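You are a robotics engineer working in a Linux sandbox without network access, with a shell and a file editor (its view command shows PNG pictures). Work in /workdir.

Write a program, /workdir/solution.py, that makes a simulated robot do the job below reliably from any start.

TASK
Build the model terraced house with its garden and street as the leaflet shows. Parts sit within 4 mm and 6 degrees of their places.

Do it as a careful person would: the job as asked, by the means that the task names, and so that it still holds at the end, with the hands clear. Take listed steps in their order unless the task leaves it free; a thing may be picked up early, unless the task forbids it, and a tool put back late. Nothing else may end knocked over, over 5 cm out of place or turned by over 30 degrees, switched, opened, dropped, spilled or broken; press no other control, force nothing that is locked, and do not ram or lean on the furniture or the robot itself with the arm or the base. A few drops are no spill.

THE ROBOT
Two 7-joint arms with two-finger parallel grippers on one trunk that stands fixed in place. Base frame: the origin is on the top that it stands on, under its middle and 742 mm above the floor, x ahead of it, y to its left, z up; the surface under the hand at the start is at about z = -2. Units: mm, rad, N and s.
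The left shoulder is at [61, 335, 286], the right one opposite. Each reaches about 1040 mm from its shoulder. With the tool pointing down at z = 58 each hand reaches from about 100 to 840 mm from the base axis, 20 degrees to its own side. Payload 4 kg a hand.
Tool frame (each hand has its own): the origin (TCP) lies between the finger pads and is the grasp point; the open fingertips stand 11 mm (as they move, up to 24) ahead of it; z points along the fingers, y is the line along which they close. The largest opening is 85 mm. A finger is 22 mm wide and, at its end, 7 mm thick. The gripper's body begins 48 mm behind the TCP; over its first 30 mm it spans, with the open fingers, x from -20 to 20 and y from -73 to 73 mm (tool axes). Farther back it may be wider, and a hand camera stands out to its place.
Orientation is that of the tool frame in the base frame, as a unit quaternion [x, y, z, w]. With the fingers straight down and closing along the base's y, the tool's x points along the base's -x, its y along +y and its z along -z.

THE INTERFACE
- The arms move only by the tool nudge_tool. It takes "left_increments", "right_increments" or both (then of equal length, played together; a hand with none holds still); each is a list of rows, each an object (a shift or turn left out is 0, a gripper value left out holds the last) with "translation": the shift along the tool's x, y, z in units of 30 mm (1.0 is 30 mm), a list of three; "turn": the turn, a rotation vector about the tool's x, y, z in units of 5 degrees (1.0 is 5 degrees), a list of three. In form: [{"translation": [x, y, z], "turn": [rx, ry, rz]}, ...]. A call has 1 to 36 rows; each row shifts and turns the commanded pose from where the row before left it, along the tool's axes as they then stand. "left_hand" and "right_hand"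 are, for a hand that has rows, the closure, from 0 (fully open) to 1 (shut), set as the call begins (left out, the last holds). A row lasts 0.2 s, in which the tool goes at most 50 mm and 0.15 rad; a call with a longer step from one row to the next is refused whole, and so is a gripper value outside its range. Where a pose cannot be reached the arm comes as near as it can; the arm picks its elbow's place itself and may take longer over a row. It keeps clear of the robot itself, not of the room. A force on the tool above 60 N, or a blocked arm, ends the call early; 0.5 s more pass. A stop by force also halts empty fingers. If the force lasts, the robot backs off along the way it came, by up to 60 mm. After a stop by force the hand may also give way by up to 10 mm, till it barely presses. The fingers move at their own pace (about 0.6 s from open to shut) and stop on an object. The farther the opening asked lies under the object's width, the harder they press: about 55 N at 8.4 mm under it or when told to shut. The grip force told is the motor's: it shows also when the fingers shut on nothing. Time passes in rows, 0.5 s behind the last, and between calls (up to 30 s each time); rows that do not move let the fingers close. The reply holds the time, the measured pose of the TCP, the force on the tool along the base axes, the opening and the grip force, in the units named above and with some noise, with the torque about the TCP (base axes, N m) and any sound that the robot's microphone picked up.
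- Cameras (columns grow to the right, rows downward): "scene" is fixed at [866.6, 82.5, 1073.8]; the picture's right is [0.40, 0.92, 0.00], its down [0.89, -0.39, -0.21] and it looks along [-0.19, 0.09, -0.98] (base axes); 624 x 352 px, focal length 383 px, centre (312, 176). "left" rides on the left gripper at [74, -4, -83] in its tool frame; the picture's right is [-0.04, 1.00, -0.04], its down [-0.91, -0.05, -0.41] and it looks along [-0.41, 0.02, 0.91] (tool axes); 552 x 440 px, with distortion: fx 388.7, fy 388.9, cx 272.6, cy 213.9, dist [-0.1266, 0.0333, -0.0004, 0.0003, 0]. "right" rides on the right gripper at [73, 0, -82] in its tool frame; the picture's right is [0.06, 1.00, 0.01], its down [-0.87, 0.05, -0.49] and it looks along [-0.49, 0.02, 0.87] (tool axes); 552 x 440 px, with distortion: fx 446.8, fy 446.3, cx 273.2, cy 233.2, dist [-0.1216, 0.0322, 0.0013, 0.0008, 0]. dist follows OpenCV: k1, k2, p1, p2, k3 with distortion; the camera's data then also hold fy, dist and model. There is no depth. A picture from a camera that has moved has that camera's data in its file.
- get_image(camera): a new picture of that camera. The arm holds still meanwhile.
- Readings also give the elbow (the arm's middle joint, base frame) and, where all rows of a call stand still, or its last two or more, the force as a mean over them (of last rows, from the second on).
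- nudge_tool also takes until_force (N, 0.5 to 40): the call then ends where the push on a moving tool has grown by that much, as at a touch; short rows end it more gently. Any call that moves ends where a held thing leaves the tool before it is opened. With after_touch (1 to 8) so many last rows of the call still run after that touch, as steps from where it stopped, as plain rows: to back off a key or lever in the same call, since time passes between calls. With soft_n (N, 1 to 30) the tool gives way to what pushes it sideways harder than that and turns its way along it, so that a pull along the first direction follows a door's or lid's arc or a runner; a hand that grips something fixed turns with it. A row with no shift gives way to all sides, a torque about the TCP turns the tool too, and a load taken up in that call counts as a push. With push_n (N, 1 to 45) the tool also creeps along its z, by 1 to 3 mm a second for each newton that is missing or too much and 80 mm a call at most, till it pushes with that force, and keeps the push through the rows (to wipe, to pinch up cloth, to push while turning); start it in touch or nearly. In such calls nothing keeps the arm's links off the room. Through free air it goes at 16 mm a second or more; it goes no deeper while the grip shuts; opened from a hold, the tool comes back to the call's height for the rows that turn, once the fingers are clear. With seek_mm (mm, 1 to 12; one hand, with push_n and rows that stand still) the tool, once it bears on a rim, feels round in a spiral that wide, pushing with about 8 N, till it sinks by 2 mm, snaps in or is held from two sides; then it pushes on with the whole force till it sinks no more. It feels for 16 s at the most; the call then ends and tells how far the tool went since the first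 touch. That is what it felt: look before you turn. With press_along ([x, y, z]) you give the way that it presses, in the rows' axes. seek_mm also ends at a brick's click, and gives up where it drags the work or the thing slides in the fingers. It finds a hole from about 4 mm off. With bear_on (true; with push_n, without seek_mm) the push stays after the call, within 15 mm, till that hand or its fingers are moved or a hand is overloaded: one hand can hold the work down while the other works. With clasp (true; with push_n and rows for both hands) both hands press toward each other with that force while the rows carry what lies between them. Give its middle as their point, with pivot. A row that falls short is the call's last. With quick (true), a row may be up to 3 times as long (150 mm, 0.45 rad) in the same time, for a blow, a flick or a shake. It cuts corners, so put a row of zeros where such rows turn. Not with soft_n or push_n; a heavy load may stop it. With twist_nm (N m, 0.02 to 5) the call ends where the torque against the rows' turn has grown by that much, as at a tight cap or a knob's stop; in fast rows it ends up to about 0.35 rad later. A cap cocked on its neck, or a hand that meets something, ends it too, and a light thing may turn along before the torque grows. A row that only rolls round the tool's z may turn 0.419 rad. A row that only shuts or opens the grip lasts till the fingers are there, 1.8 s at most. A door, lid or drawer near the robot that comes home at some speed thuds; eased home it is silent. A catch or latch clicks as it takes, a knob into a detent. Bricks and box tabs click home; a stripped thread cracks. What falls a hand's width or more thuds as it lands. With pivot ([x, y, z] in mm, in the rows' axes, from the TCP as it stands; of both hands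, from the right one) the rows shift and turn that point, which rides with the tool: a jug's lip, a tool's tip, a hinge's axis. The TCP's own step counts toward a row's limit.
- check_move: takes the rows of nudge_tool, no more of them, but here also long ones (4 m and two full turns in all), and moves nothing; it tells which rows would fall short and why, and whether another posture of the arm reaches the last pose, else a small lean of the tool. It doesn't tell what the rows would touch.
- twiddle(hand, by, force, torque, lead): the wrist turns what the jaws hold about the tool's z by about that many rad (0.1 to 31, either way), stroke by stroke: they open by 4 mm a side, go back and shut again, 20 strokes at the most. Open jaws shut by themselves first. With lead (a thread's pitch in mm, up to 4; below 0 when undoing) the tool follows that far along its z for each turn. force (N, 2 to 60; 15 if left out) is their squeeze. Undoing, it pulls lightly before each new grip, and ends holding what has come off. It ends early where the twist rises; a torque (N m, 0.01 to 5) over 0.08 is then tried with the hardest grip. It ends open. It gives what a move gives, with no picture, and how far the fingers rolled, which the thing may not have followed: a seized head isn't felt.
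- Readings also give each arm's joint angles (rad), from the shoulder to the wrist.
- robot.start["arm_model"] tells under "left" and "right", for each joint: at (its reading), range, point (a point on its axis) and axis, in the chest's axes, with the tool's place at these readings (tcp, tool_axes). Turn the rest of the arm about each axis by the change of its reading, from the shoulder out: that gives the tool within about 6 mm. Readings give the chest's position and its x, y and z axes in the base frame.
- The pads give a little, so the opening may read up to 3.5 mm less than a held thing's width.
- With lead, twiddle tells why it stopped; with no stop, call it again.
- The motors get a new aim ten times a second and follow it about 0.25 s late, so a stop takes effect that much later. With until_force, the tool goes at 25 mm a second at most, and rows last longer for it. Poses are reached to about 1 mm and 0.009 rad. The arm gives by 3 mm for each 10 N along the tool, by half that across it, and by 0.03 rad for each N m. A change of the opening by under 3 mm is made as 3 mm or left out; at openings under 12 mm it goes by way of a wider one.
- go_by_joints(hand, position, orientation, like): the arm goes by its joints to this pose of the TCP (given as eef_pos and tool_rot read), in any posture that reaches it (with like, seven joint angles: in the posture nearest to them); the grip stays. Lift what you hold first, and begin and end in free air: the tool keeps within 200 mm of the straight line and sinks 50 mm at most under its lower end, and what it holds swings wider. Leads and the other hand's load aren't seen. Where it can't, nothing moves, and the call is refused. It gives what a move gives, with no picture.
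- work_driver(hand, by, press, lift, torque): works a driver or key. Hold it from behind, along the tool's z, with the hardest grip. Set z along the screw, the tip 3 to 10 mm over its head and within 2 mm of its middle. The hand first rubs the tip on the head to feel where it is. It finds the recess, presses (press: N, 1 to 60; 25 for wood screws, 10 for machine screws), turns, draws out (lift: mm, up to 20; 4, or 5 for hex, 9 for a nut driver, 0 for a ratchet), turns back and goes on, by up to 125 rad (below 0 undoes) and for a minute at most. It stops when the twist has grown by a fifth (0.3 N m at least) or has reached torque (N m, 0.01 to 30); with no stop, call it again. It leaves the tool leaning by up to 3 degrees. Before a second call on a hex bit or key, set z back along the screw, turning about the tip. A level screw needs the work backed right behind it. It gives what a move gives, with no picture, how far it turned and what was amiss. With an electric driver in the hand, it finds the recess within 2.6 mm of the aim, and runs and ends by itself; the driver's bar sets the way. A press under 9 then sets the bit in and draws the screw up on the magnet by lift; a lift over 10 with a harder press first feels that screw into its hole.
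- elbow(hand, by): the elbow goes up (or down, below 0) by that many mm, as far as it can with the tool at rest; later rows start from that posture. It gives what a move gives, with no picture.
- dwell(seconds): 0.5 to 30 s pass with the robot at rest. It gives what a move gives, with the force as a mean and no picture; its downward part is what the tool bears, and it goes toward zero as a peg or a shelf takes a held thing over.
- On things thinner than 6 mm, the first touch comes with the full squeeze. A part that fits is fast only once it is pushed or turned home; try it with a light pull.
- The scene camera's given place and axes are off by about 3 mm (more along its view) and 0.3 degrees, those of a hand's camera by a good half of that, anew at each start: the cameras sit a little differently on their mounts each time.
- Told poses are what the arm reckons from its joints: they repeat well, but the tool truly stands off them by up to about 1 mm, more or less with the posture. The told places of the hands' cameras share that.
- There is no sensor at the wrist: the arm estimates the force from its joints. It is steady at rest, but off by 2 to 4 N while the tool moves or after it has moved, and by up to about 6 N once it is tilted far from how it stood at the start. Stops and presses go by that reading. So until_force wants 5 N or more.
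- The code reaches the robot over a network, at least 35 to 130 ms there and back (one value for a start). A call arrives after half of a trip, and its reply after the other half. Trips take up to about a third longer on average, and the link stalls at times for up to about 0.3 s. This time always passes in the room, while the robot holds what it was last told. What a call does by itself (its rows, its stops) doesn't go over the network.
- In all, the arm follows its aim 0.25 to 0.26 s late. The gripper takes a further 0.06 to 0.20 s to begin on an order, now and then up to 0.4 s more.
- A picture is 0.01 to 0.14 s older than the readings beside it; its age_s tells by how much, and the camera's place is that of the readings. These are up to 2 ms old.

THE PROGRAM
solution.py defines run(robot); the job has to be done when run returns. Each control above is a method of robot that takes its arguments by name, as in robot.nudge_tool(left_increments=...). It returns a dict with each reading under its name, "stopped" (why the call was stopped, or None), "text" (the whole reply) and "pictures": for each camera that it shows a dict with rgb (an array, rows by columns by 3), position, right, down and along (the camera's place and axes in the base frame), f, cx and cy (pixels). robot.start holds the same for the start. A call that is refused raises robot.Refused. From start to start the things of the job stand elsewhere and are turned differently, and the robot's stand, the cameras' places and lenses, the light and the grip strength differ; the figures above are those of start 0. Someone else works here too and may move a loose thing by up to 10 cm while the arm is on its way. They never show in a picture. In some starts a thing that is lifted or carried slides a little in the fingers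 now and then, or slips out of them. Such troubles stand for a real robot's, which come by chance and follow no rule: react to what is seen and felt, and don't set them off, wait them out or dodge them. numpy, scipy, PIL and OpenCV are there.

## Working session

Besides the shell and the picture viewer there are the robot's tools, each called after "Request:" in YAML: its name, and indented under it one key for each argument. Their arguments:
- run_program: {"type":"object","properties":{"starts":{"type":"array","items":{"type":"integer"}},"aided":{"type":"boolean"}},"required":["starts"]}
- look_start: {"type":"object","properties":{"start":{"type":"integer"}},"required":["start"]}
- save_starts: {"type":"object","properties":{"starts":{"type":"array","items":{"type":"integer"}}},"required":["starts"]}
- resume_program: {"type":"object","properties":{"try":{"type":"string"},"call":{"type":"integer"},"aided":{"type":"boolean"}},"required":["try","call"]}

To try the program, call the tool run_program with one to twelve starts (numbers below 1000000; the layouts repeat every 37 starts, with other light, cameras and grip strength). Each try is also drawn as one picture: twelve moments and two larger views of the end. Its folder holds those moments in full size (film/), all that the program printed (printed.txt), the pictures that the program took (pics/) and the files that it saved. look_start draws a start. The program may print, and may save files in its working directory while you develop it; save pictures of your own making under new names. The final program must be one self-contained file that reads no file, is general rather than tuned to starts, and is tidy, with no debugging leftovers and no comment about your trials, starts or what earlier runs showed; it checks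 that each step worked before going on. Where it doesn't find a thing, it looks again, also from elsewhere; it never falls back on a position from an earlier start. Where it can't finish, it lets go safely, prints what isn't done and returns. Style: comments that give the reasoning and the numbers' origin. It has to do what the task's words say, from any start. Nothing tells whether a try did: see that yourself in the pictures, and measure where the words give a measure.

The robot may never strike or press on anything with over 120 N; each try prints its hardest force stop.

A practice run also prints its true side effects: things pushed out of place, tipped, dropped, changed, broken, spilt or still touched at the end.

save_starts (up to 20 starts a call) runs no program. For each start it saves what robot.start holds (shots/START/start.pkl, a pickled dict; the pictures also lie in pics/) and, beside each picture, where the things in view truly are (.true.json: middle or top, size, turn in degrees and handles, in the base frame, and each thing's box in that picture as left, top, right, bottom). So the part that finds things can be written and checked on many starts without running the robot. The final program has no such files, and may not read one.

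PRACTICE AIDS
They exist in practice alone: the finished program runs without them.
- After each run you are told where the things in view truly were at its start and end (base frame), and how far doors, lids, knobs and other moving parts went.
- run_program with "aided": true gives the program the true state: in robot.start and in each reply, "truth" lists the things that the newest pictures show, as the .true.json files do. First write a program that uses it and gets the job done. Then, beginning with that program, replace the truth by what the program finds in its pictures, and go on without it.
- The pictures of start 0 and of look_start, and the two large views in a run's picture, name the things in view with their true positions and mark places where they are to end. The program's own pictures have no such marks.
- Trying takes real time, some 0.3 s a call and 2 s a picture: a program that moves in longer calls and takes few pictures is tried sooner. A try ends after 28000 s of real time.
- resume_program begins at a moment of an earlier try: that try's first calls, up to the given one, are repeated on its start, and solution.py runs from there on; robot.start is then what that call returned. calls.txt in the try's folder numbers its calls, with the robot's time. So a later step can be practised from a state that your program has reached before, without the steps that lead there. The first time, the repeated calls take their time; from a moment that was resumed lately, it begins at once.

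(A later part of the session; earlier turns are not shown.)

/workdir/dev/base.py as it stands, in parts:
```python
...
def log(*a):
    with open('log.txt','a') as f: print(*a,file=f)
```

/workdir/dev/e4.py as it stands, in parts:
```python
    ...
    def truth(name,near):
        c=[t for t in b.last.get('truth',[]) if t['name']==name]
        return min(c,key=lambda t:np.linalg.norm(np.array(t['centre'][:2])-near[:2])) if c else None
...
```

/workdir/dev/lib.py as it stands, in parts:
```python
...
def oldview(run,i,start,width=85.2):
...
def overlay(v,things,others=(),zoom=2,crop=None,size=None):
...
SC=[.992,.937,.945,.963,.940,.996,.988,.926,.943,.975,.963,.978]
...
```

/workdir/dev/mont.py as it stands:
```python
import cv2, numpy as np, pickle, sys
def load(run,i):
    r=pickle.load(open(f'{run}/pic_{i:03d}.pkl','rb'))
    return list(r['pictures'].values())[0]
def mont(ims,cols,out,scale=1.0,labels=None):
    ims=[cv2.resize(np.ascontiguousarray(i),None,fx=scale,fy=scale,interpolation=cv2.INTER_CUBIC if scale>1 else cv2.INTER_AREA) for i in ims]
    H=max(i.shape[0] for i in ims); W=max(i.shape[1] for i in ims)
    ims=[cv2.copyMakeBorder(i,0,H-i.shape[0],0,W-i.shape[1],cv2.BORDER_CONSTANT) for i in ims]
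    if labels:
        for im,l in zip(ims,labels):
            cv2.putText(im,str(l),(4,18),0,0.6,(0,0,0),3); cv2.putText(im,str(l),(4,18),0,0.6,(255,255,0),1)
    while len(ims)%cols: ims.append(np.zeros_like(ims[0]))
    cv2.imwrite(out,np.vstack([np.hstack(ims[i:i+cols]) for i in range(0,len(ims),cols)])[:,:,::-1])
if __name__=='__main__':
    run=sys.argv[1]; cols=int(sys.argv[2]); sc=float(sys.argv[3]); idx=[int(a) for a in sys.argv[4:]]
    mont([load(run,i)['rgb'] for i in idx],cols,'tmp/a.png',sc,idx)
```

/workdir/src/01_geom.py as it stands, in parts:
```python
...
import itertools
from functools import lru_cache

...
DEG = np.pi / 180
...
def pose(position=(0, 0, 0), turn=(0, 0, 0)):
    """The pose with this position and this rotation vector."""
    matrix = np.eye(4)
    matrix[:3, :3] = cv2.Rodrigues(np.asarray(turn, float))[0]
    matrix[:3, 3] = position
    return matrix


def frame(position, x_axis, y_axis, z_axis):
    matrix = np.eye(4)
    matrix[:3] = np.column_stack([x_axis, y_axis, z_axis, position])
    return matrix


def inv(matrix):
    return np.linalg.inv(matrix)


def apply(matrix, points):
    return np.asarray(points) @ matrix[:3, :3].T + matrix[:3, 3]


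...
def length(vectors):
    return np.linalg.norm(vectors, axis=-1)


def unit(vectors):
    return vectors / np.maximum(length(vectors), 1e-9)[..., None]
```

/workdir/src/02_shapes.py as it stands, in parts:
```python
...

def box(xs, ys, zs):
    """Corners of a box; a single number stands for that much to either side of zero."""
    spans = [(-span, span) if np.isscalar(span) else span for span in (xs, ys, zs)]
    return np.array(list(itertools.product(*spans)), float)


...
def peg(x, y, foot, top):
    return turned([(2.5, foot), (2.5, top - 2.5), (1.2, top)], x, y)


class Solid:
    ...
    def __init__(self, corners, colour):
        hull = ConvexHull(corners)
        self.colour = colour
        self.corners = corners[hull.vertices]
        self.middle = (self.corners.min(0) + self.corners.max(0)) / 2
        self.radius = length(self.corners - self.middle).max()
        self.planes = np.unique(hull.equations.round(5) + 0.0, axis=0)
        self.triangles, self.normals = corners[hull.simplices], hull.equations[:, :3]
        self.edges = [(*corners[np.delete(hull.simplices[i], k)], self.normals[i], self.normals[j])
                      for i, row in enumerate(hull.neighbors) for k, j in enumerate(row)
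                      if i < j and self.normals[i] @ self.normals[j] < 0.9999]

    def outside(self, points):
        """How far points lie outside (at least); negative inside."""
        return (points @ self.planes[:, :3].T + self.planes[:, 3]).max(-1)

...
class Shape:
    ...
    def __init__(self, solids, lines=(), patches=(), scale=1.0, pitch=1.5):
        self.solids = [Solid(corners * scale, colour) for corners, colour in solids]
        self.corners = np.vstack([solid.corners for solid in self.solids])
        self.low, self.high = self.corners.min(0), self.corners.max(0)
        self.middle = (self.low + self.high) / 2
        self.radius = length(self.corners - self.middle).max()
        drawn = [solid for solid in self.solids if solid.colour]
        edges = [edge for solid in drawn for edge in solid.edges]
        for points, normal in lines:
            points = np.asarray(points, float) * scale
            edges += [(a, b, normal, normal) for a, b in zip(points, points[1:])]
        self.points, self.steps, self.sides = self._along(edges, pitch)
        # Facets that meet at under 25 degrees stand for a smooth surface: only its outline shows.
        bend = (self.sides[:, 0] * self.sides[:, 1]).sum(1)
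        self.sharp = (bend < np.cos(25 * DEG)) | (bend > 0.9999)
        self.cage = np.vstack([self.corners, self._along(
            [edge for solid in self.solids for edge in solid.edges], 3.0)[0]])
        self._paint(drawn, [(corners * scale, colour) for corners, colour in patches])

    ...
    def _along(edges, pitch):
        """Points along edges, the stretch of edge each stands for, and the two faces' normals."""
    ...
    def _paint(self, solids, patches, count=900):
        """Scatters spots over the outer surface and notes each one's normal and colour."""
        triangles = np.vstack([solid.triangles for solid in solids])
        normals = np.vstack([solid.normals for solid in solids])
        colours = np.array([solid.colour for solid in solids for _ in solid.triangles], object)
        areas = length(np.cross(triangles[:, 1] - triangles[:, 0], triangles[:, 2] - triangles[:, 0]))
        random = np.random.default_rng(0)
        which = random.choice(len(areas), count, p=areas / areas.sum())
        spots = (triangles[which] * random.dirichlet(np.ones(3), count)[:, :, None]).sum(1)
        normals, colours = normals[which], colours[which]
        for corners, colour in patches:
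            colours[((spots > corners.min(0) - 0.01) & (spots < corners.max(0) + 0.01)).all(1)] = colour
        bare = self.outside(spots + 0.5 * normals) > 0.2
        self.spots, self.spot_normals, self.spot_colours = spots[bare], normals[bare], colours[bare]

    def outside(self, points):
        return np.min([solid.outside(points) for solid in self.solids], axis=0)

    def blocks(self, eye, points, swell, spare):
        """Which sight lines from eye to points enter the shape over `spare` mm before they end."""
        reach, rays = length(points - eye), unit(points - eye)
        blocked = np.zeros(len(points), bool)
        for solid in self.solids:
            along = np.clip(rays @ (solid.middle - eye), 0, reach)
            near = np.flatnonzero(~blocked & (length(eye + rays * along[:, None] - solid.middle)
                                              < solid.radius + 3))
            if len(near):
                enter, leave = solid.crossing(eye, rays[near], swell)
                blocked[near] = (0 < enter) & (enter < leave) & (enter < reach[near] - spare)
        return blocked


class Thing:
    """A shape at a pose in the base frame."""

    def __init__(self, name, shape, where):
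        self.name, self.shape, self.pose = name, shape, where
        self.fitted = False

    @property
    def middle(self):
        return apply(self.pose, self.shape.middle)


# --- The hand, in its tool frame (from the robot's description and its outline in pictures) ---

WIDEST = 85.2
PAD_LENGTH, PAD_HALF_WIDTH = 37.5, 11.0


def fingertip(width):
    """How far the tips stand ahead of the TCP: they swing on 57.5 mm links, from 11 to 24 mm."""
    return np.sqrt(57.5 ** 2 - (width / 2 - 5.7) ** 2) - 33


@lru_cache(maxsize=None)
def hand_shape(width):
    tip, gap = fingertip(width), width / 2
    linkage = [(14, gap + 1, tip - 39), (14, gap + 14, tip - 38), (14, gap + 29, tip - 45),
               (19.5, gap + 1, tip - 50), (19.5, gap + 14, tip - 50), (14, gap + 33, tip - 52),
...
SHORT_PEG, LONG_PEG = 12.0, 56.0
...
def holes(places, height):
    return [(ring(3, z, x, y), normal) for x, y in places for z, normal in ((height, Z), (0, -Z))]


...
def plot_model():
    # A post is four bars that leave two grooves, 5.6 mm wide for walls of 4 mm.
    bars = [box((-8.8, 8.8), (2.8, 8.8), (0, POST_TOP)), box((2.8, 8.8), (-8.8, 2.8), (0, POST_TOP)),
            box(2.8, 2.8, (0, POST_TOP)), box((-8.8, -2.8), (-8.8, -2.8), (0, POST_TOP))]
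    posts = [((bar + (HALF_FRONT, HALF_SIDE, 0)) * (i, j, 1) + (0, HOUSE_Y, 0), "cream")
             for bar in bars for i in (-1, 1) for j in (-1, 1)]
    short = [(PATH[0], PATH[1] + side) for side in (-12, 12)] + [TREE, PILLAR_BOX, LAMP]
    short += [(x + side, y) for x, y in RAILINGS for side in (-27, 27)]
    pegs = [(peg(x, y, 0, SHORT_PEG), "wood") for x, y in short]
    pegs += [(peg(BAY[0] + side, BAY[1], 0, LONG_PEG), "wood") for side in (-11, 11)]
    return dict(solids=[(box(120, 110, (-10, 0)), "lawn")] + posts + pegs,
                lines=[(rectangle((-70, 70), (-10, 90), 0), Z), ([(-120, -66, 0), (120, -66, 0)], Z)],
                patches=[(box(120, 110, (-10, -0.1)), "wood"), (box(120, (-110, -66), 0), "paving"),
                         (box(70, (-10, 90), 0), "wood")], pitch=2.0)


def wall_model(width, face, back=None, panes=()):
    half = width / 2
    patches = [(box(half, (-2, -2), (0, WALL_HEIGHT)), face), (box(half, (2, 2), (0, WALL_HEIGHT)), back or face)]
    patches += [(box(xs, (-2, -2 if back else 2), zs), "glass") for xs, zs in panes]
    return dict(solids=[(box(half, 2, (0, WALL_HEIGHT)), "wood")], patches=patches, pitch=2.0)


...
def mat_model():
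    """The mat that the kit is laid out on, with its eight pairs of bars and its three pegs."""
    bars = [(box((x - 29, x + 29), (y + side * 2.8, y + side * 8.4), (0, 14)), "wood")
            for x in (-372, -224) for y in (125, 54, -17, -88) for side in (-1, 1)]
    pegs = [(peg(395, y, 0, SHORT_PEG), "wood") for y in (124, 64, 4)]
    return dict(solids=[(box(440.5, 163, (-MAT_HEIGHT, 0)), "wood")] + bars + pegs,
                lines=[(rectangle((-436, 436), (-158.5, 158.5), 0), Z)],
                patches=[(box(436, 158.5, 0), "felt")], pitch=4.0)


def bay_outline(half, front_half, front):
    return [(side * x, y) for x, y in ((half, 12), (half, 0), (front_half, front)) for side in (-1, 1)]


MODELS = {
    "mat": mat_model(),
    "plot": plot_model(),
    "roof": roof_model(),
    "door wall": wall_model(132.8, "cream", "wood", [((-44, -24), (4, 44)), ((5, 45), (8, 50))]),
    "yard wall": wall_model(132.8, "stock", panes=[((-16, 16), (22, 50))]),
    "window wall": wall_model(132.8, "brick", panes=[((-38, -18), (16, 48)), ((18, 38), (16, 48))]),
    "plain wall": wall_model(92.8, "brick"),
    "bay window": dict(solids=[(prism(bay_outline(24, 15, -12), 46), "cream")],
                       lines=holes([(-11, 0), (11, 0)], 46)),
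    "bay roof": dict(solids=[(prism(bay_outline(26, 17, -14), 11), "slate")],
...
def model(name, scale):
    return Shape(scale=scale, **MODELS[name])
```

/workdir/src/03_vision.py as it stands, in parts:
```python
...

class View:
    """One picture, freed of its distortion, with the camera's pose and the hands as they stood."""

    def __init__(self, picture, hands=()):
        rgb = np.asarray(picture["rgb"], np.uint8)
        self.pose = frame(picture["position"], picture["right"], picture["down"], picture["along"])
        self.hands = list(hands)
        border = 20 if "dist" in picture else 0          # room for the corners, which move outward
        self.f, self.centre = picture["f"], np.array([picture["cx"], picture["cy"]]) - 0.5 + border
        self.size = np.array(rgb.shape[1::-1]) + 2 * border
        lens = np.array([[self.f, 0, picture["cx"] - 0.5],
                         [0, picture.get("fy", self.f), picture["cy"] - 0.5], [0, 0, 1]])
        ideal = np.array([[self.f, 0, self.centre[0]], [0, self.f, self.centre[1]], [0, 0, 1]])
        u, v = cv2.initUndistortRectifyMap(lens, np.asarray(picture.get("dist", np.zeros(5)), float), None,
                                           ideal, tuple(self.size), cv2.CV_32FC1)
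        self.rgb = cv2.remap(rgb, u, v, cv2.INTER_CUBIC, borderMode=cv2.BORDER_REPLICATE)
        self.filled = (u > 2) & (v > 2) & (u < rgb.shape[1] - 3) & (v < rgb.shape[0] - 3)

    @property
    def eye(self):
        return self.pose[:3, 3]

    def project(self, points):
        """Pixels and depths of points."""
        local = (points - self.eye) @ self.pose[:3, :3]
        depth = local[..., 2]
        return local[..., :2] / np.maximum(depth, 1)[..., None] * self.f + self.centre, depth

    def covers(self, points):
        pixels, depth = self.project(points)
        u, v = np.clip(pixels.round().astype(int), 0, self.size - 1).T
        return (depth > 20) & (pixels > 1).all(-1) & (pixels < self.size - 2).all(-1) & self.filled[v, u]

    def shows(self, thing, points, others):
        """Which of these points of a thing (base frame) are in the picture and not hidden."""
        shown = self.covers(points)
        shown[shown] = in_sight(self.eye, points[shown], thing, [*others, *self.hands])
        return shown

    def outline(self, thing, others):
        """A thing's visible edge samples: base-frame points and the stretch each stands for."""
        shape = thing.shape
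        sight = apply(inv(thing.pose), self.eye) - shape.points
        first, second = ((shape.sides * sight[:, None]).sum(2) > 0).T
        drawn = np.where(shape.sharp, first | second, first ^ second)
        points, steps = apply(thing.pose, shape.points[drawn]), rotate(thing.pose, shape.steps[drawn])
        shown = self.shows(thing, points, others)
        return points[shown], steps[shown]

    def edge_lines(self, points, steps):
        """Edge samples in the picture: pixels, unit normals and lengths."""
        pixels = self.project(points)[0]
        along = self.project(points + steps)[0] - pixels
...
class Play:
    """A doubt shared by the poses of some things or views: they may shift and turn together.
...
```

View /workdir/tmp/a.png

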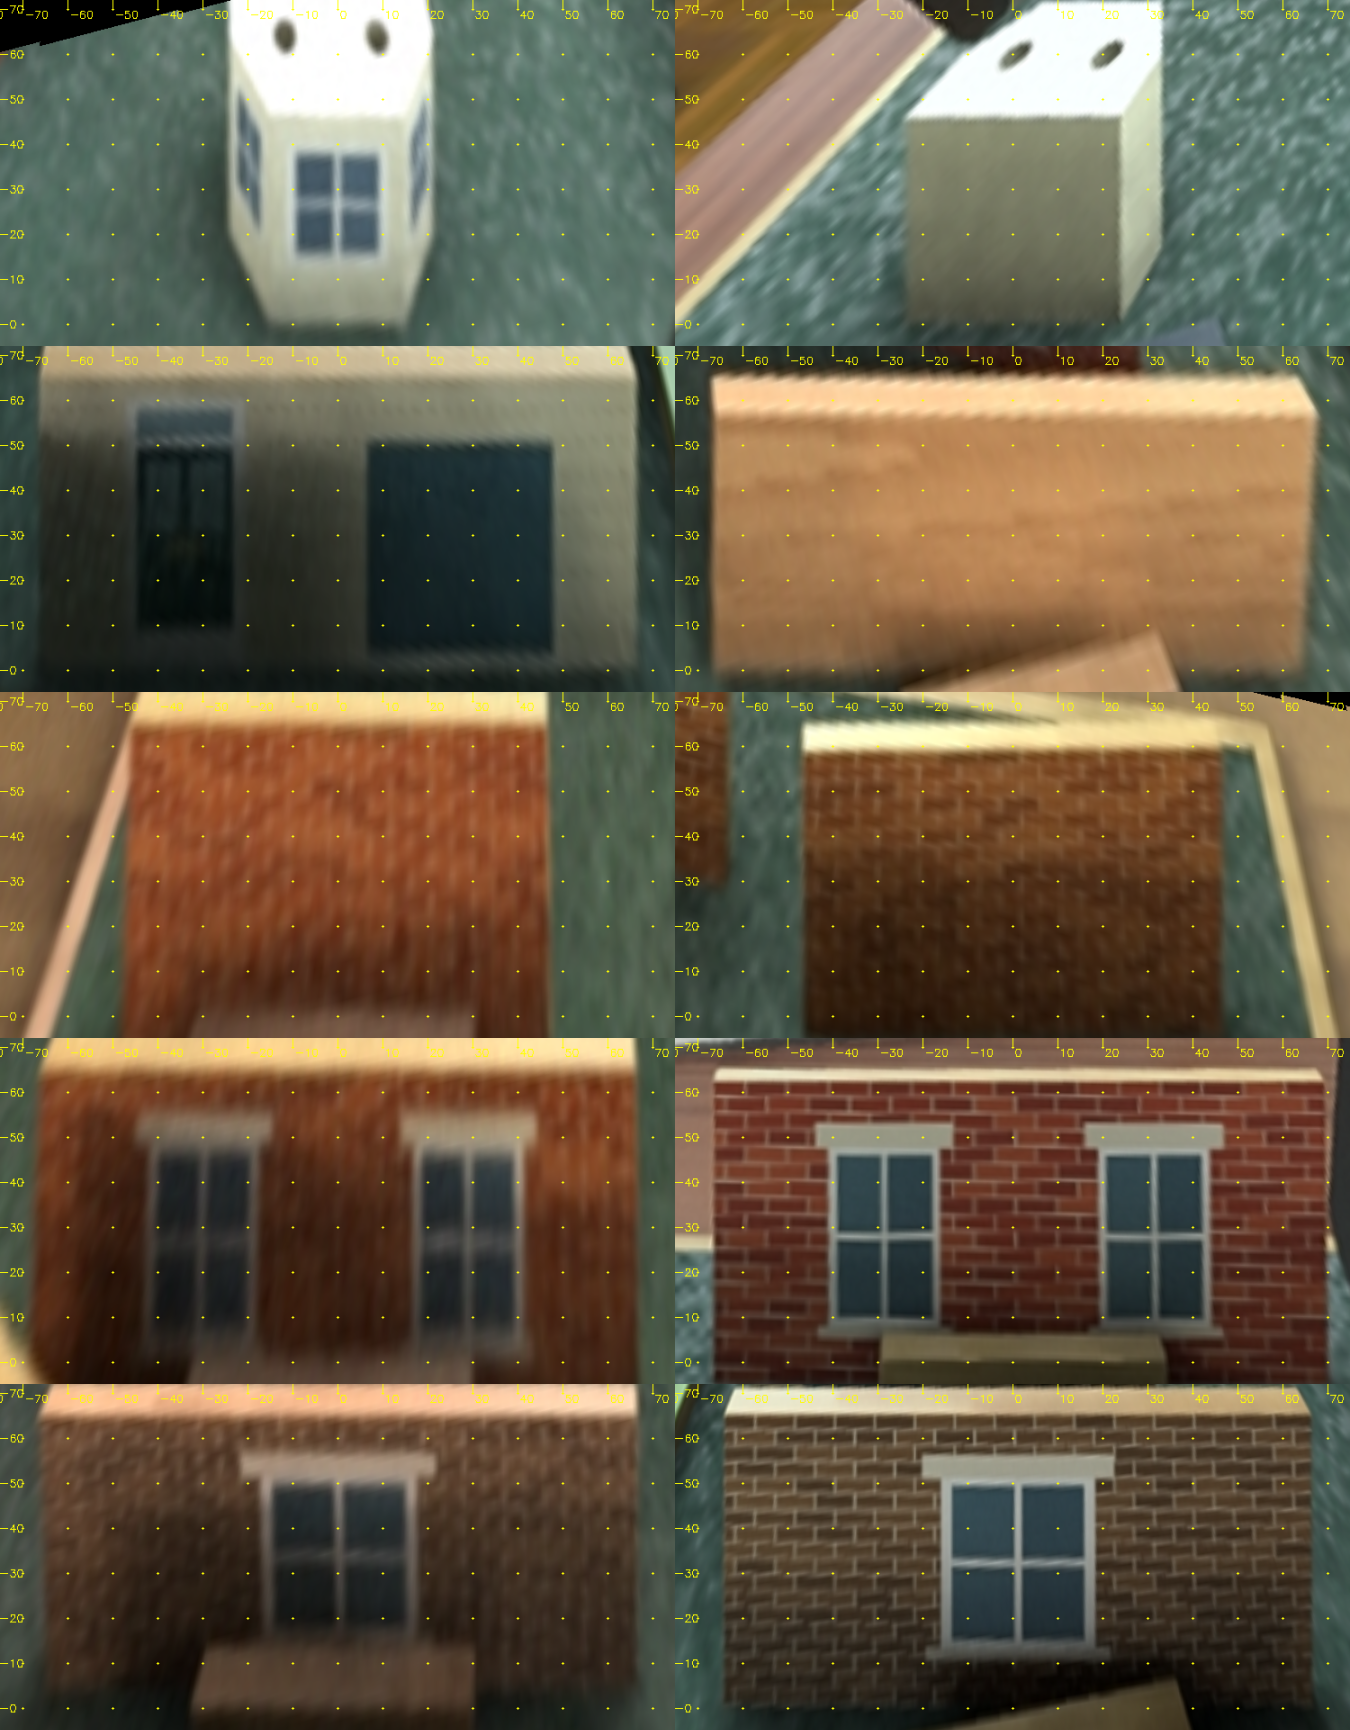

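```bash
cd /workdir && python3 - <<'E'
s=open('src/02_shapes.py').read()
s=s.replace('''        self.middle = (self.corners.min(0) + self.corners.max(0)) / 2
        self.radius = length(self.corners - self.middle).max()
        self.planes''','''        self.low, self.high = self.corners.min(0), self.corners.max(0)
        self.middle = (self.low + self.high) / 2
        self.radius = length(self.corners - self.middle).max()
        self.planes''')
s=s.replace('''        self.points, self.steps, self.sides = self._along(edges, pitch)
''','''        points, steps, sides = self._along(edges, pitch)
        # Shuffled, so that the first few samples stand for all.
        bare = np.random.default_rng(0).permutation(np.flatnonzero(self.outside(points) > -0.1))
        self.points, self.steps, self.sides = points[bare], steps[bare], sides[bare]
''')
s=s.replace('''        random = np.random.default_rng(0)
        which = random.choice''','''        longest = length(triangles - np.roll(triangles, 1, axis=1)).max(1)
        areas *= np.clip(12 * longest / areas, 1, 3)     # narrow faces tell most about the place
        random = np.random.default_rng(0)
        which = random.choice''')
s=s.replace('''colours = np.array([solid.colour for solid in solids for _ in solid.triangles], object)''','''number = list(COLOURS).index
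        colours = np.array([number(solid.colour) for solid in solids for _ in solid.triangles])''')
s=s.replace('''(spots < corners.max(0) + 0.01)).all(1)] = colour''','''(spots < corners.max(0) + 0.01)).all(1)] = number(colour)''')
s=s.replace('''    def blocks(self, eye''','''    def clearance(self, points, enough):
        """How near the nearest point comes; distances over `enough` are not worked out."""
        points = points[((points > self.low - enough) & (points < self.high + enough)).all(1)]
        for solid in self.solids if len(points) else ():
            margin = max(enough, 0)
            near = points[((points > solid.low - margin) & (points < solid.high + margin)).all(1)]
            if len(near):
                enough = min(enough, solid.outside(near).min())
        return enough

    def blocks(self, eye''')
s=s.replace('''def box(xs, ys, zs):''','''# Colours as ranges of log(red / green), log(blue / green) and brightness. They are wide enough for
# the cameras' casts (about 0.1 either way) and for faces in shade (a third as bright as the top).
COLOURS = {
    "wood": ((0.02, 0.30), (-0.50, -0.14), (60, 255)),
    "cream": ((-0.08, 0.12), (-0.22, 0.05), (50, 255)),
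    "white": ((-0.12, 0.12), (-0.12, 0.10), (140, 255)),
    "tiles": ((-0.08, 0.15), (-0.12, 0.12), (30, 255)),
    "slate": ((-0.12, 0.08), (-0.01, 0.20), (40, 160)),
    "glass": ((-0.40, 0.08), (-0.08, 0.30), (10, 200)),
    "black": ((-0.06, 0.20), (-0.15, 0.15), (0, 75)),
    "brick": ((0.28, 0.90), (-0.55, 0.05), (25, 170)),
    "stock": ((0.06, 0.30), (-0.40, -0.10), (30, 150)),
    "clay": ((0.26, 0.75), (-0.65, -0.12), (60, 220)),
    "red": ((0.75, 2.50), (-0.30, 0.35), (15, 150)),
    "leaf": ((-1.20, -0.25), (-1.40, -0.30), (20, 150)),
    "lawn": ((-0.35, -0.05), (-0.80, -0.10), (80, 230)),
    "felt": ((-0.70, -0.08), (-0.25, 0.02), (20, 130)),
}


def box(xs, ys, zs):''')
s=s.replace('"paving"','"white"').replace('"lead"','"tiles"').replace('"bark"','"stock"')
s=s.replace('''    patches += [(box(xs, (-2, -2 if back else 2), zs), "glass") for xs, zs in panes]''','''    patches += [(box(xs, (-2, -2 if back else 2), zs), "glass") for xs, zs in panes]''')
s=s.replace('[((-44, -24), (4, 44)), ((5, 45), (8, 50))]','[((-45, -23), (8, 58)), ((6, 48), (4, 50))]').replace('[((-16, 16), (22, 50))]','[((-17, 17), (12, 56))]').replace('[((-38, -18), (16, 48)), ((18, 38), (16, 48))]','[((-43, -17), (10, 55)), ((17, 43), (10, 55))]')
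s=s.replace('''lines=holes([(-11, 0), (11, 0)], 46)),''','''lines=holes([(-11, 0), (11, 0)], 46),
                       patches=[(box(xs, (-12, -2), (15, 38)), "glass") for xs in ((-22, -17), 10, (17, 22))]),''')
s=s.replace('(x - 29, x + 29), (y + side * 2.8, y + side * 8.4), (0, 14)','(x - 30, x + 30), (y + side * 2.8, y + side * 8.8), (0, 17)').replace('(125, 54, -17, -88)','(126, 54, -18, -90)').replace('peg(395, y, 0, SHORT_PEG), "wood") for y in (124, 64, 4)','peg(394, y, 0, 16), "wood") for y in (125, 65, 5)')
s=s.replace('''def bay_outline(''','''def leaflet_model():
    """An A3 board on a stand, leaning back at 60 degrees; the origin is its lower edge's middle."""
    board = apply(pose(turn=60 * DEG * X), box(210, (0, 297), (-2, 0)))
    return dict(solids=[(board, "white"), (np.vstack([board + 4 * Y, box(210, (150, 200), 0)]), None)], pitch=6.0)


def bay_outline(''').replace('''    "mat": mat_model(),''','''    "leaflet": leaflet_model(),
    "mat": mat_model(),''')
s=s.replace('''    @property
    def middle(self):
        return apply(self.pose, self.shape.middle)
''','''    @property
    def middle(self):
        return apply(self.pose, self.shape.middle)

    @property
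    def corners(self):
        return apply(self.pose, self.shape.corners)

    def at(self, where):
        return Thing(self.name, self.shape, where)

    def gap(self, others, enough):
        """The narrowest gap to other things, `enough` at the most; negative where they overlap."""
        middle, corners, inward = self.middle, self.corners, inv(self.pose)
        for other in others:
            if length(other.middle - middle) < self.shape.radius + other.shape.radius + enough:
                enough = other.shape.clearance(apply(inv(other.pose), corners), enough)
                enough = self.shape.clearance(apply(inward @ other.pose, other.shape.cage), enough)
        return enough
''')
open('src/02_shapes.py','w').write(s)

s=open('src/03_vision.py').read()
s=s.replace('''        self.filled = (u > 2) & (v > 2) & (u < rgb.shape[1] - 3) & (v < rgb.shape[0] - 3)
''','''        self.filled = (u > 2) & (v > 2) & (u < rgb.shape[1] - 3) & (v < rgb.shape[0] - 3)
        self.filled[[0, -1]] = self.filled[:, [0, -1]] = False

    @cached_property
    def tones(self):
        """Each pixel's colour, as a column of the LIKENESS table."""
        return (cv2.GaussianBlur(self.rgb, (0, 0), 0.8) // 4 @ np.array([4096, 64, 1], np.int32)).ravel()

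    @cached_property
    def clear(self):
        """Which pixels show the room rather than a hand."""
        pixels = np.stack(np.meshgrid(*[np.arange(2, side, 4) for side in self.size]), -1)
        far = apply(self.pose, 2000 * np.dstack([(pixels - self.centre) / self.f, np.ones(pixels.shape[:2])]))
        hidden = np.zeros(pixels.shape[:2], bool)
        for hand in self.hands:
            inward = inv(hand.pose)
            hidden |= hand.shape.blocks(apply(inward, self.eye), apply(inward, far.reshape(-1, 3)),
                                        2.0, 0.0).reshape(hidden.shape)
        return (self.filled & (cv2.resize(hidden.astype(np.uint8), tuple(self.size)) == 0)).ravel()

    @cached_property
    def edges(self):
        """For each width of blur, the edges near a pixel: strength times exp(2i * their angle)."""
        image = cv2.GaussianBlur(16 * np.sqrt(self.rgb.astype(np.float32) + 10), (0, 0), 0.8)
        slope = (cv2.Sobel(image, -1, 0, 1) - 1j * cv2.Sobel(image, -1, 1, 0)) / 8
        slope = np.sqrt((slope * slope).sum(2))
        crest = cv2.Canny((-100 * slope.imag).astype(np.int16), (100 * slope.real).astype(np.int16),
                          100, 100, L2gradient=True) > 0
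        # The grain and the felt's speckle make slopes of up to about 4 levels a pixel.
        field = crest * slope * slope / (np.abs(slope) ** 2 + 4 ** 2)
        spread = {}
        for blur in (SHARP, SOFT, BROAD):
            both = cv2.GaussianBlur(np.dstack([field.real, field.imag]), (0, 0), blur) * 2.5 * blur
            spread[blur] = (both / np.maximum(length(both), 1)[..., None]).view(np.complex64).ravel()
        return spread
''')
s=s.replace('''class View:''','''SHARP, SOFT, BROAD = 1.0, 2.2, 4.5      # px by which edges are blurred to find them from afar


def likeness_table():
    """How like each of COLOURS (rows) every colour of 6 bits a channel (columns) is."""
    logs = np.log(np.array(list(itertools.product(range(2, 256, 4), repeat=3))) + 10)
    traits = np.column_stack([logs[:, 0] - logs[:, 1], logs[:, 2] - logs[:, 1], logs.mean(1)])
    rows = []
    for red, blue, bright in COLOURS.values():
        low, high = np.array([red, blue, np.log(np.add(bright, 10))]).T
        rows.append(np.exp(-0.5 * length((traits - np.clip(traits, low, high)) / (0.06, 0.06, 0.2)) ** 2))
    return np.array(rows, np.float32)


LIKENESS = likeness_table()


class View:''')
open('src/03_vision.py','w').write(s)
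s=open('src/01_geom.py').read()
s=s.replace('import lru_cache','import cached_property, lru_cache')
s=s.replace('''def frame(''','''def poses(positions, turns):
    """Many poses at once."""
    positions, turns = np.broadcast_arrays(positions, turns)
    matrices = np.tile(np.eye(4), (len(turns), 1, 1))
    matrices[:, :3, :3], matrices[:, :3, 3] = Rotation.from_rotvec(np.array(turns, float)).as_matrix(), positions
    return matrices


def frame(''')
open('src/01_geom.py','w').write(s)
E
cat > src/04_search.py <<'E'


# ---------------------------------------------------------------------------------------------
# Searching: many poses of a shape are compared with the pictures at once
# ---------------------------------------------------------------------------------------------

def tally(shape, trials, view, blur, edges, spots):
    """For each trial pose: the sums of edge agreement, edge weight, colour likeness and colour weight
    over those of the given edge samples and spots that face the camera and fall in the picture."""
    local = (inv(view.pose)[:3].astype(np.float32) @ trials.astype(np.float32)).transpose(1, 0, 2)
    eyes = np.column_stack([-np.einsum("inj,in->nj", local[..., :3], local[..., 3]),
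                            (local[..., 0] ** 2).sum(0)])
    local = np.ascontiguousarray(local)

    def columns(vectors, last):
        return np.vstack([vectors.T, np.ones(len(vectors)) * last]).astype(np.float32)

    def facing(points, normals):
        return eyes @ columns(normals, -(points * normals).sum(1))

    def project(points):
        x, y, depth = local @ columns(points, 1)
        near = 1 / np.maximum(depth, 1)
        x, y = x * near, y * near
        u, v = (np.clip(side * np.float32(view.f) + np.float32(middle + 0.5), 0, int(size) - 1).astype(np.int32)
                for side, middle, size in zip((x, y), view.centre, view.size))
        return x, y, near, v * int(view.size[0]) + u

    x, y, near, pixel = project(shape.points[edges])
    first, second = (facing(shape.points[edges], shape.sides[edges, k]) > 0 for k in (0, 1))
    dx, dy, dz = local @ columns(shape.steps[edges], 0)
    dx, dy = dx - x * dz, dy - y * dz
    square, field = dx * dx + dy * dy + 1e-9, view.edges[blur][pixel]
    weight = np.sqrt(square) * near * (view.clear[pixel] & ((first ^ second) | first & shape.sharp[edges]))
    # An edge between two faces in view may well be faint, so the outline counts double.
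    weight *= 1 + (first ^ second).astype(np.float32)
    agreement = (field.real * (dx * dx - dy * dy) + field.imag * 2 * dx * dy) / square
    _, _, near, pixel = project(shape.spots[spots])
    area = np.maximum(facing(shape.spots[spots], shape.spot_normals[spots]), 0) * near * near * view.clear[pixel]
    likeness = LIKENESS[shape.spot_colours[spots], view.tones[pixel]]
    return np.array([(agreement * weight).sum(1), weight.sum(1), (likeness * area).sum(1), area.sum(1)])


def merit(shape, sums, edge_count, spot_count):
    """Edge agreement times colour likeness, from 0 to 1; less for a pose that is barely in view."""
    unseen = 0.04 / 300                                  # as if 4% more samples, 300 mm off, disagreed
    edges = sums[0] / (sums[1] + unseen * edge_count * length(shape.steps[:50]).mean())
    return np.maximum(edges, 0.01) * sums[2] / (sums[3] + unseen * spot_count / 2)


class Match:
    """Judges poses near a thing's present one, by those of its samples that nothing hides there."""

    def __init__(self, thing, views, others, count=150):
        self.shape, self.samples = thing.shape, []
        edges = np.arange(min(len(self.shape.points), 12 * count))
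        spots = np.arange(min(len(self.shape.spots), 2 * count))
        self.counts = len(edges), len(spots)
        for view in views:
            eye = apply(inv(thing.pose), view.eye)
            # Faces seen nearly edge-on may turn either way within the search.
            slant = (self.shape.sides[edges] * unit(eye - self.shape.points[edges])[:, None]).sum(2)
            drawn = edges[(slant.max(1) > 0) & (self.shape.sharp[edges] | (slant.min(1) < 0.1))]
            turned_to = spots[(self.shape.spot_normals[spots] * (eye - self.shape.spots[spots])).sum(1) > 0]
            shown = view.shows(thing, apply(thing.pose, np.vstack([self.shape.points[drawn],
                                                                   self.shape.spots[turned_to]])), others)
            if shown.any():
                self.samples.append((view, drawn[shown[:len(drawn)]], turned_to[shown[len(drawn):]]))

    def __call__(self, trials, blur=SHARP):
        sums = sum((tally(self.shape, trials, view, blur, edges, spots) for view, edges, spots in self.samples),
                   np.zeros((4, len(trials))))
        return merit(self.shape, sums, *self.counts)


def likelihood(thing, views, others, blur=SOFT):
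    return Match(thing, views, others)(thing.pose[None], blur)[0]


def search(thing, views, others, play, blurs=(SOFT, SOFT, SHARP, SHARP), count=120):
    """Moves a thing to the best of many random poses within the play, closing in round by round."""
    match, random = Match(thing, views, others), np.random.default_rng(0)
    best, spread = np.zeros((1, 7)), 1.0
    for blur in blurs:
        steps = np.vstack([best, best[random.integers(len(best), size=count)]
                           + random.normal(size=(count, 7)) * play.spread * spread])
        changes = poses(steps[:, :3], steps[:, 3:6])
        changes[:, :3, :3] *= 1 + steps[:, 6, None, None]
        trials = play.axes @ changes @ (inv(play.axes) @ thing.pose)
        merits = match(trials, blur)
        order = np.argsort(-merits)
        best, spread = steps[order[:5]], spread * 0.55
    thing.pose = trials[order[0]]
    return merits[order[0]]


def sweep(shape, views, places, attitudes, blur=SOFT, wanted=12):
    """The likeliest poses, no two alike, out of every attitude at every place.

    All are judged by a few samples, the best eighth of them by more, and so on.
    """
    colours = np.unique(shape.spot_colours)
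    middles = places + (attitudes[:, :3] @ np.r_[shape.middle, 1]).mean(0)
    pixels = [np.clip(view.project(middles)[0].round().astype(int), 0, view.size - 1) @ (1, view.size[0])
              for view in views]
    covered = np.array([view.clear[pixel] for view, pixel in zip(views, pixels)])
    alike = np.array([LIKENESS[colours[:, None], view.tones[pixel]].max(0) for view, pixel in zip(views, pixels)])
    likely = np.flatnonzero((alike * covered).sum(0) > 0.3 * covered.sum(0))
    place, attitude = np.repeat(likely, len(attitudes)), np.tile(np.arange(len(attitudes)), len(likely))

    def trials(which):
        matrices = attitudes[attitude[which]]
        matrices[:, :3, 3] += places[place[which]]
        return matrices

    # Few samples go further when they are such as can be seen from above.
    up = shape.sides @ attitudes[0, 2, :3]
    edges = np.flatnonzero((up.max(1) > -0.1) & (shape.sharp | (up.min(1) < 0.4)))
    spots = np.flatnonzero(shape.spot_normals @ attitudes[0, 2, :3] > -0.1)
    smooth = 1 / (0.12 + shape.sharp[edges].mean())      # of a smooth surface's edges few are outline
    for count in (16, 48, 150):
        if count < 150 and len(place) < 150000 / count:
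            continue
        some_edges, some_spots = edges[:int(count * smooth)], spots[:count // 2 + 6]
        sums = np.zeros((4, len(place)))
        for view, cover in zip(views, covered):
            seen = np.flatnonzero(cover[place])
            for which in np.array_split(seen, 1 + len(seen) * len(some_edges) // 40000):
                sums[:, which] += tally(shape, trials(which), view, blur, some_edges, some_spots)
        order = np.argsort(-merit(shape, sums, len(some_edges), len(some_spots)))[:max(len(place) // 8, 1500)]
        place, attitude = place[order], attitude[order]
    found, rest = [], trials(slice(None))
    while len(rest) and len(found) < wanted:
        found.append(rest[0])
        apart = length((rest - rest[0])[:, :3, 3]) + shape.radius * np.abs(rest - rest[0])[:, :3, :3].max((1, 2))
        rest = rest[apart > 8 + shape.radius / 6]
    return found
E
cat > dev/f1.py <<'E'
from lib import *
def grid(xs,ys,z,step): return np.array(list(itertools.product(np.arange(*xs,step),np.arange(*ys,step),[z])))
def yaws(a): return poses((0,0,0),np.outer(a*DEG,Z))
ims=[]
for st in range(12):
    d=pickle.load(open(f'../shots/{st}/start.pkl','rb'))
    H=[Thing('hand',hand_shape(85),pose(d[h+'_eef_pos'],Rotation.from_quat(d[h+'_tool_rot']).as_rotvec())) for h in('left','right')]
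    v=View(d['pictures']['scene'],H); T=oldview(f'007_start{st}',13,st).truth[0]
    out=[]
    for name,sc,G,A in (('plot',0.96,grid((300,800),(-300,500),10,8),yaws(np.arange(0,360,4.))),('mat',0.96,grid((300,800),(-300,500),0,12),yaws(np.arange(0,360,2.))),('leaflet',1,grid((100,500),(-400,500),-5,12),yaws(np.arange(30,150,3.)))):
        t=time.time(); sh=model(name,sc); C=[Thing(name,sh,p) for p in sweep(sh,[v],G,A,SOFT if name=='plot' else BROAD,wanted=5)]; t1=time.time()
        m=[search(c,[v],out,Play([],c.pose,(6,6,3),(0,0,1.5),0.02*(sc<1)),(BROAD,SOFT,SOFT,SHARP,SHARP)) for c in C]; c=C[np.argmax(m)]; out.append(c)
        print(st,name,np.array(m),c.pose[:3,3].round(),round(np.arctan2(c.pose[1,0],c.pose[0,0])/DEG,1),round(sc*length(c.pose[:3,0]),3),*([T['centre'],T['yaw'],SC[st]] if name=='plot' else []),round(t1-t,1),round(time.time()-t1,1))
    ims.append(overlay(v,out,zoom=1))
mont(ims,3,'../tmp/a.png')
E
cd dev && OMP_NUM_THREADS=1 python3 f1.py
```

```text
0 plot [0.27 0.16 0.1  0.17 0.07] [551. 166.  16.] 91.4 0.992 [550.0, 170.0, 77.0] 92.0 0.992 0.5 0.1
0 mat [0.31 0.25 0.15 0.13 0.18] [576. 168.   7.] 91.2 0.989 0.4 0.1
0 leaflet [0.5  0.24 0.34 0.23 0.21] [326. -11.   1.] 82.4 1.0 0.0 0.0
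1 plot [0.23 0.12 0.06 0.17 0.05] [506.  86.   7.] 99.4 0.935 [507.0, 91.0, 66.0] 99.0 0.937 0.5 0.1
1 mat [0.17 0.12 0.27 0.1  0.09] [534.  65.   0.] 86.5 0.922 0.5 0.1
1 leaflet [0.25 0.22 0.2  0.11 0.15] [179. -58.  -1.] 87.5 1.0 0.0 0.0
2 plot [0.26 0.18 0.11 0.12 0.06] [513. 165.  13.] 90.7 0.949 [524.0, 168.0, 74.0] 91.0 0.945 0.6 0.1
2 mat [0.31 0.19 0.28 0.11 0.11] [560. 173.   2.] 93.6 0.949 0.5 0.1
2 leaflet [0.38 0.25 0.21 0.17 0.19] [323. -54.  -1.] 76.4 1.0 0.0 0.0
3 plot [0.28 0.24 0.05 0.05 0.05] [568.  88.  10.] 89.2 0.962 [565.0, 85.0, 71.0] 89.0 0.963 0.6 0.1
3 mat [0.36 0.15 0.23 0.17 0.11] [586.  85.  -3.] 90.3 0.96 0.5 0.1
3 leaflet [0.52 0.38 0.31 0.19 0.22] [374.  53.   3.] 97.4 1.0 0.0 0.0
4 plot [0.25 0.13 0.12 0.09 0.16] [517. 174.   7.] 85.3 0.931 [520.0, 175.0, 68.0] 85.0 0.94 0.5 0.1
4 mat [0.24 0.18 0.16 0.1  0.12] [560. 157.  -4.] 87.2 0.931 0.4 0.1
4 leaflet [0.43 0.27 0.21 0.25 0.22] [307. -30.  -3.] 87.2 1.0 0.0 0.0
5 plot [0.25 0.09 0.17 0.09 0.08] [542.  50.  18.] 84.6 0.988 [537.0, 52.0, 77.0] 85.0 0.996 0.5 0.1
5 mat [0.25 0.27 0.13 0.21 0.13] [583.  67.   2.] 82.6 0.994 0.4 0.1
5 leaflet [0.34 0.32 0.17 0.16 0.19] [333. -22.  -5.] 74.6 1.0 0.0 0.0
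6 plot [0.26 0.22 0.05 0.26 0.14] [514.  47.  10.] 82.5 0.992 [516.0, 40.0, 73.0] 82.0 0.988 0.5 0.1
6 mat [0.36 0.36 0.24 0.17 0.12] [553.  34.  -1.] 87.5 0.982 0.3 0.1
6 leaflet [0.35 0.45 0.17 0.17 0.25] [339. -35.   0.] 92.2 1.0 0.0 0.0
7 plot [0.29 0.26 0.15 0.09 0.05] [485.  76.  -1.] 81.7 0.927 [486.0, 68.0, 65.0] 82.0 0.926 0.6 0.1
7 mat [0.34 0.26 0.21 0.14 0.11] [518.  47.  -2.] 88.1 0.92 0.5 0.1
7 leaflet [0.61 0.46 0.3  0.17 0.2 ] [318. -70.  -1.] 85.5 1.0 0.1 0.0
8 plot [0.28 0.18 0.08 0.09 0.15] [543.  83.  13.] 98.7 0.943 [548.0, 88.0, 73.0] 99.0 0.943 0.6 0.1
8 mat [0.39 0.18 0.21 0.24 0.14] [578.  87.   2.] 93.5 0.941 0.5 0.1
8 leaflet [0.4  0.31 0.2  0.22 0.17] [362. -91.   1.] 88.4 1.0 0.0 0.0
9 plot [0.24 0.15 0.17 0.04 0.11] [546. 158.  16.] 82.9 0.977 [539.0, 149.0, 75.0] 83.0 0.975 0.5 0.1
9 mat [0.33 0.15 0.24 0.11 0.13] [586. 148.   5.] 87.0 0.982 0.4 0.1
9 leaflet [0.32 0.35 0.14 0.17 0.19] [344. -28.  -3.] 97.1 1.0 0.0 0.0
10 plot [0.27 0.11 0.15 0.07 0.17] [534.  69.  14.] 92.4 0.966 [541.0, 67.0, 76.0] 92.0 0.963 0.6 0.1
10 mat [0.35 0.24 0.21 0.2  0.12] [570.  90.   0.] 91.8 0.967 0.4 0.1
10 leaflet [0.46 0.46 0.24 0.26 0.35] [338. -71.  -7.] 98.2 1.0 0.0 0.0
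11 plot [0.25 0.13 0.14 0.15 0.25] [543.  91.  16.] -171.9 0.976 [540.0, 93.0, 70.0] -172.0 0.978 0.7 0.1
11 mat [0.44 0.3  0.17 0.2  0.2 ] [601.  79.  -8.] 84.7 0.986 0.5 0.1
11 leaflet [0.52 0.28 0.5  0.27 0.29] [346. -27.  -2.] 92.4 1.0 0.0 0.0
```

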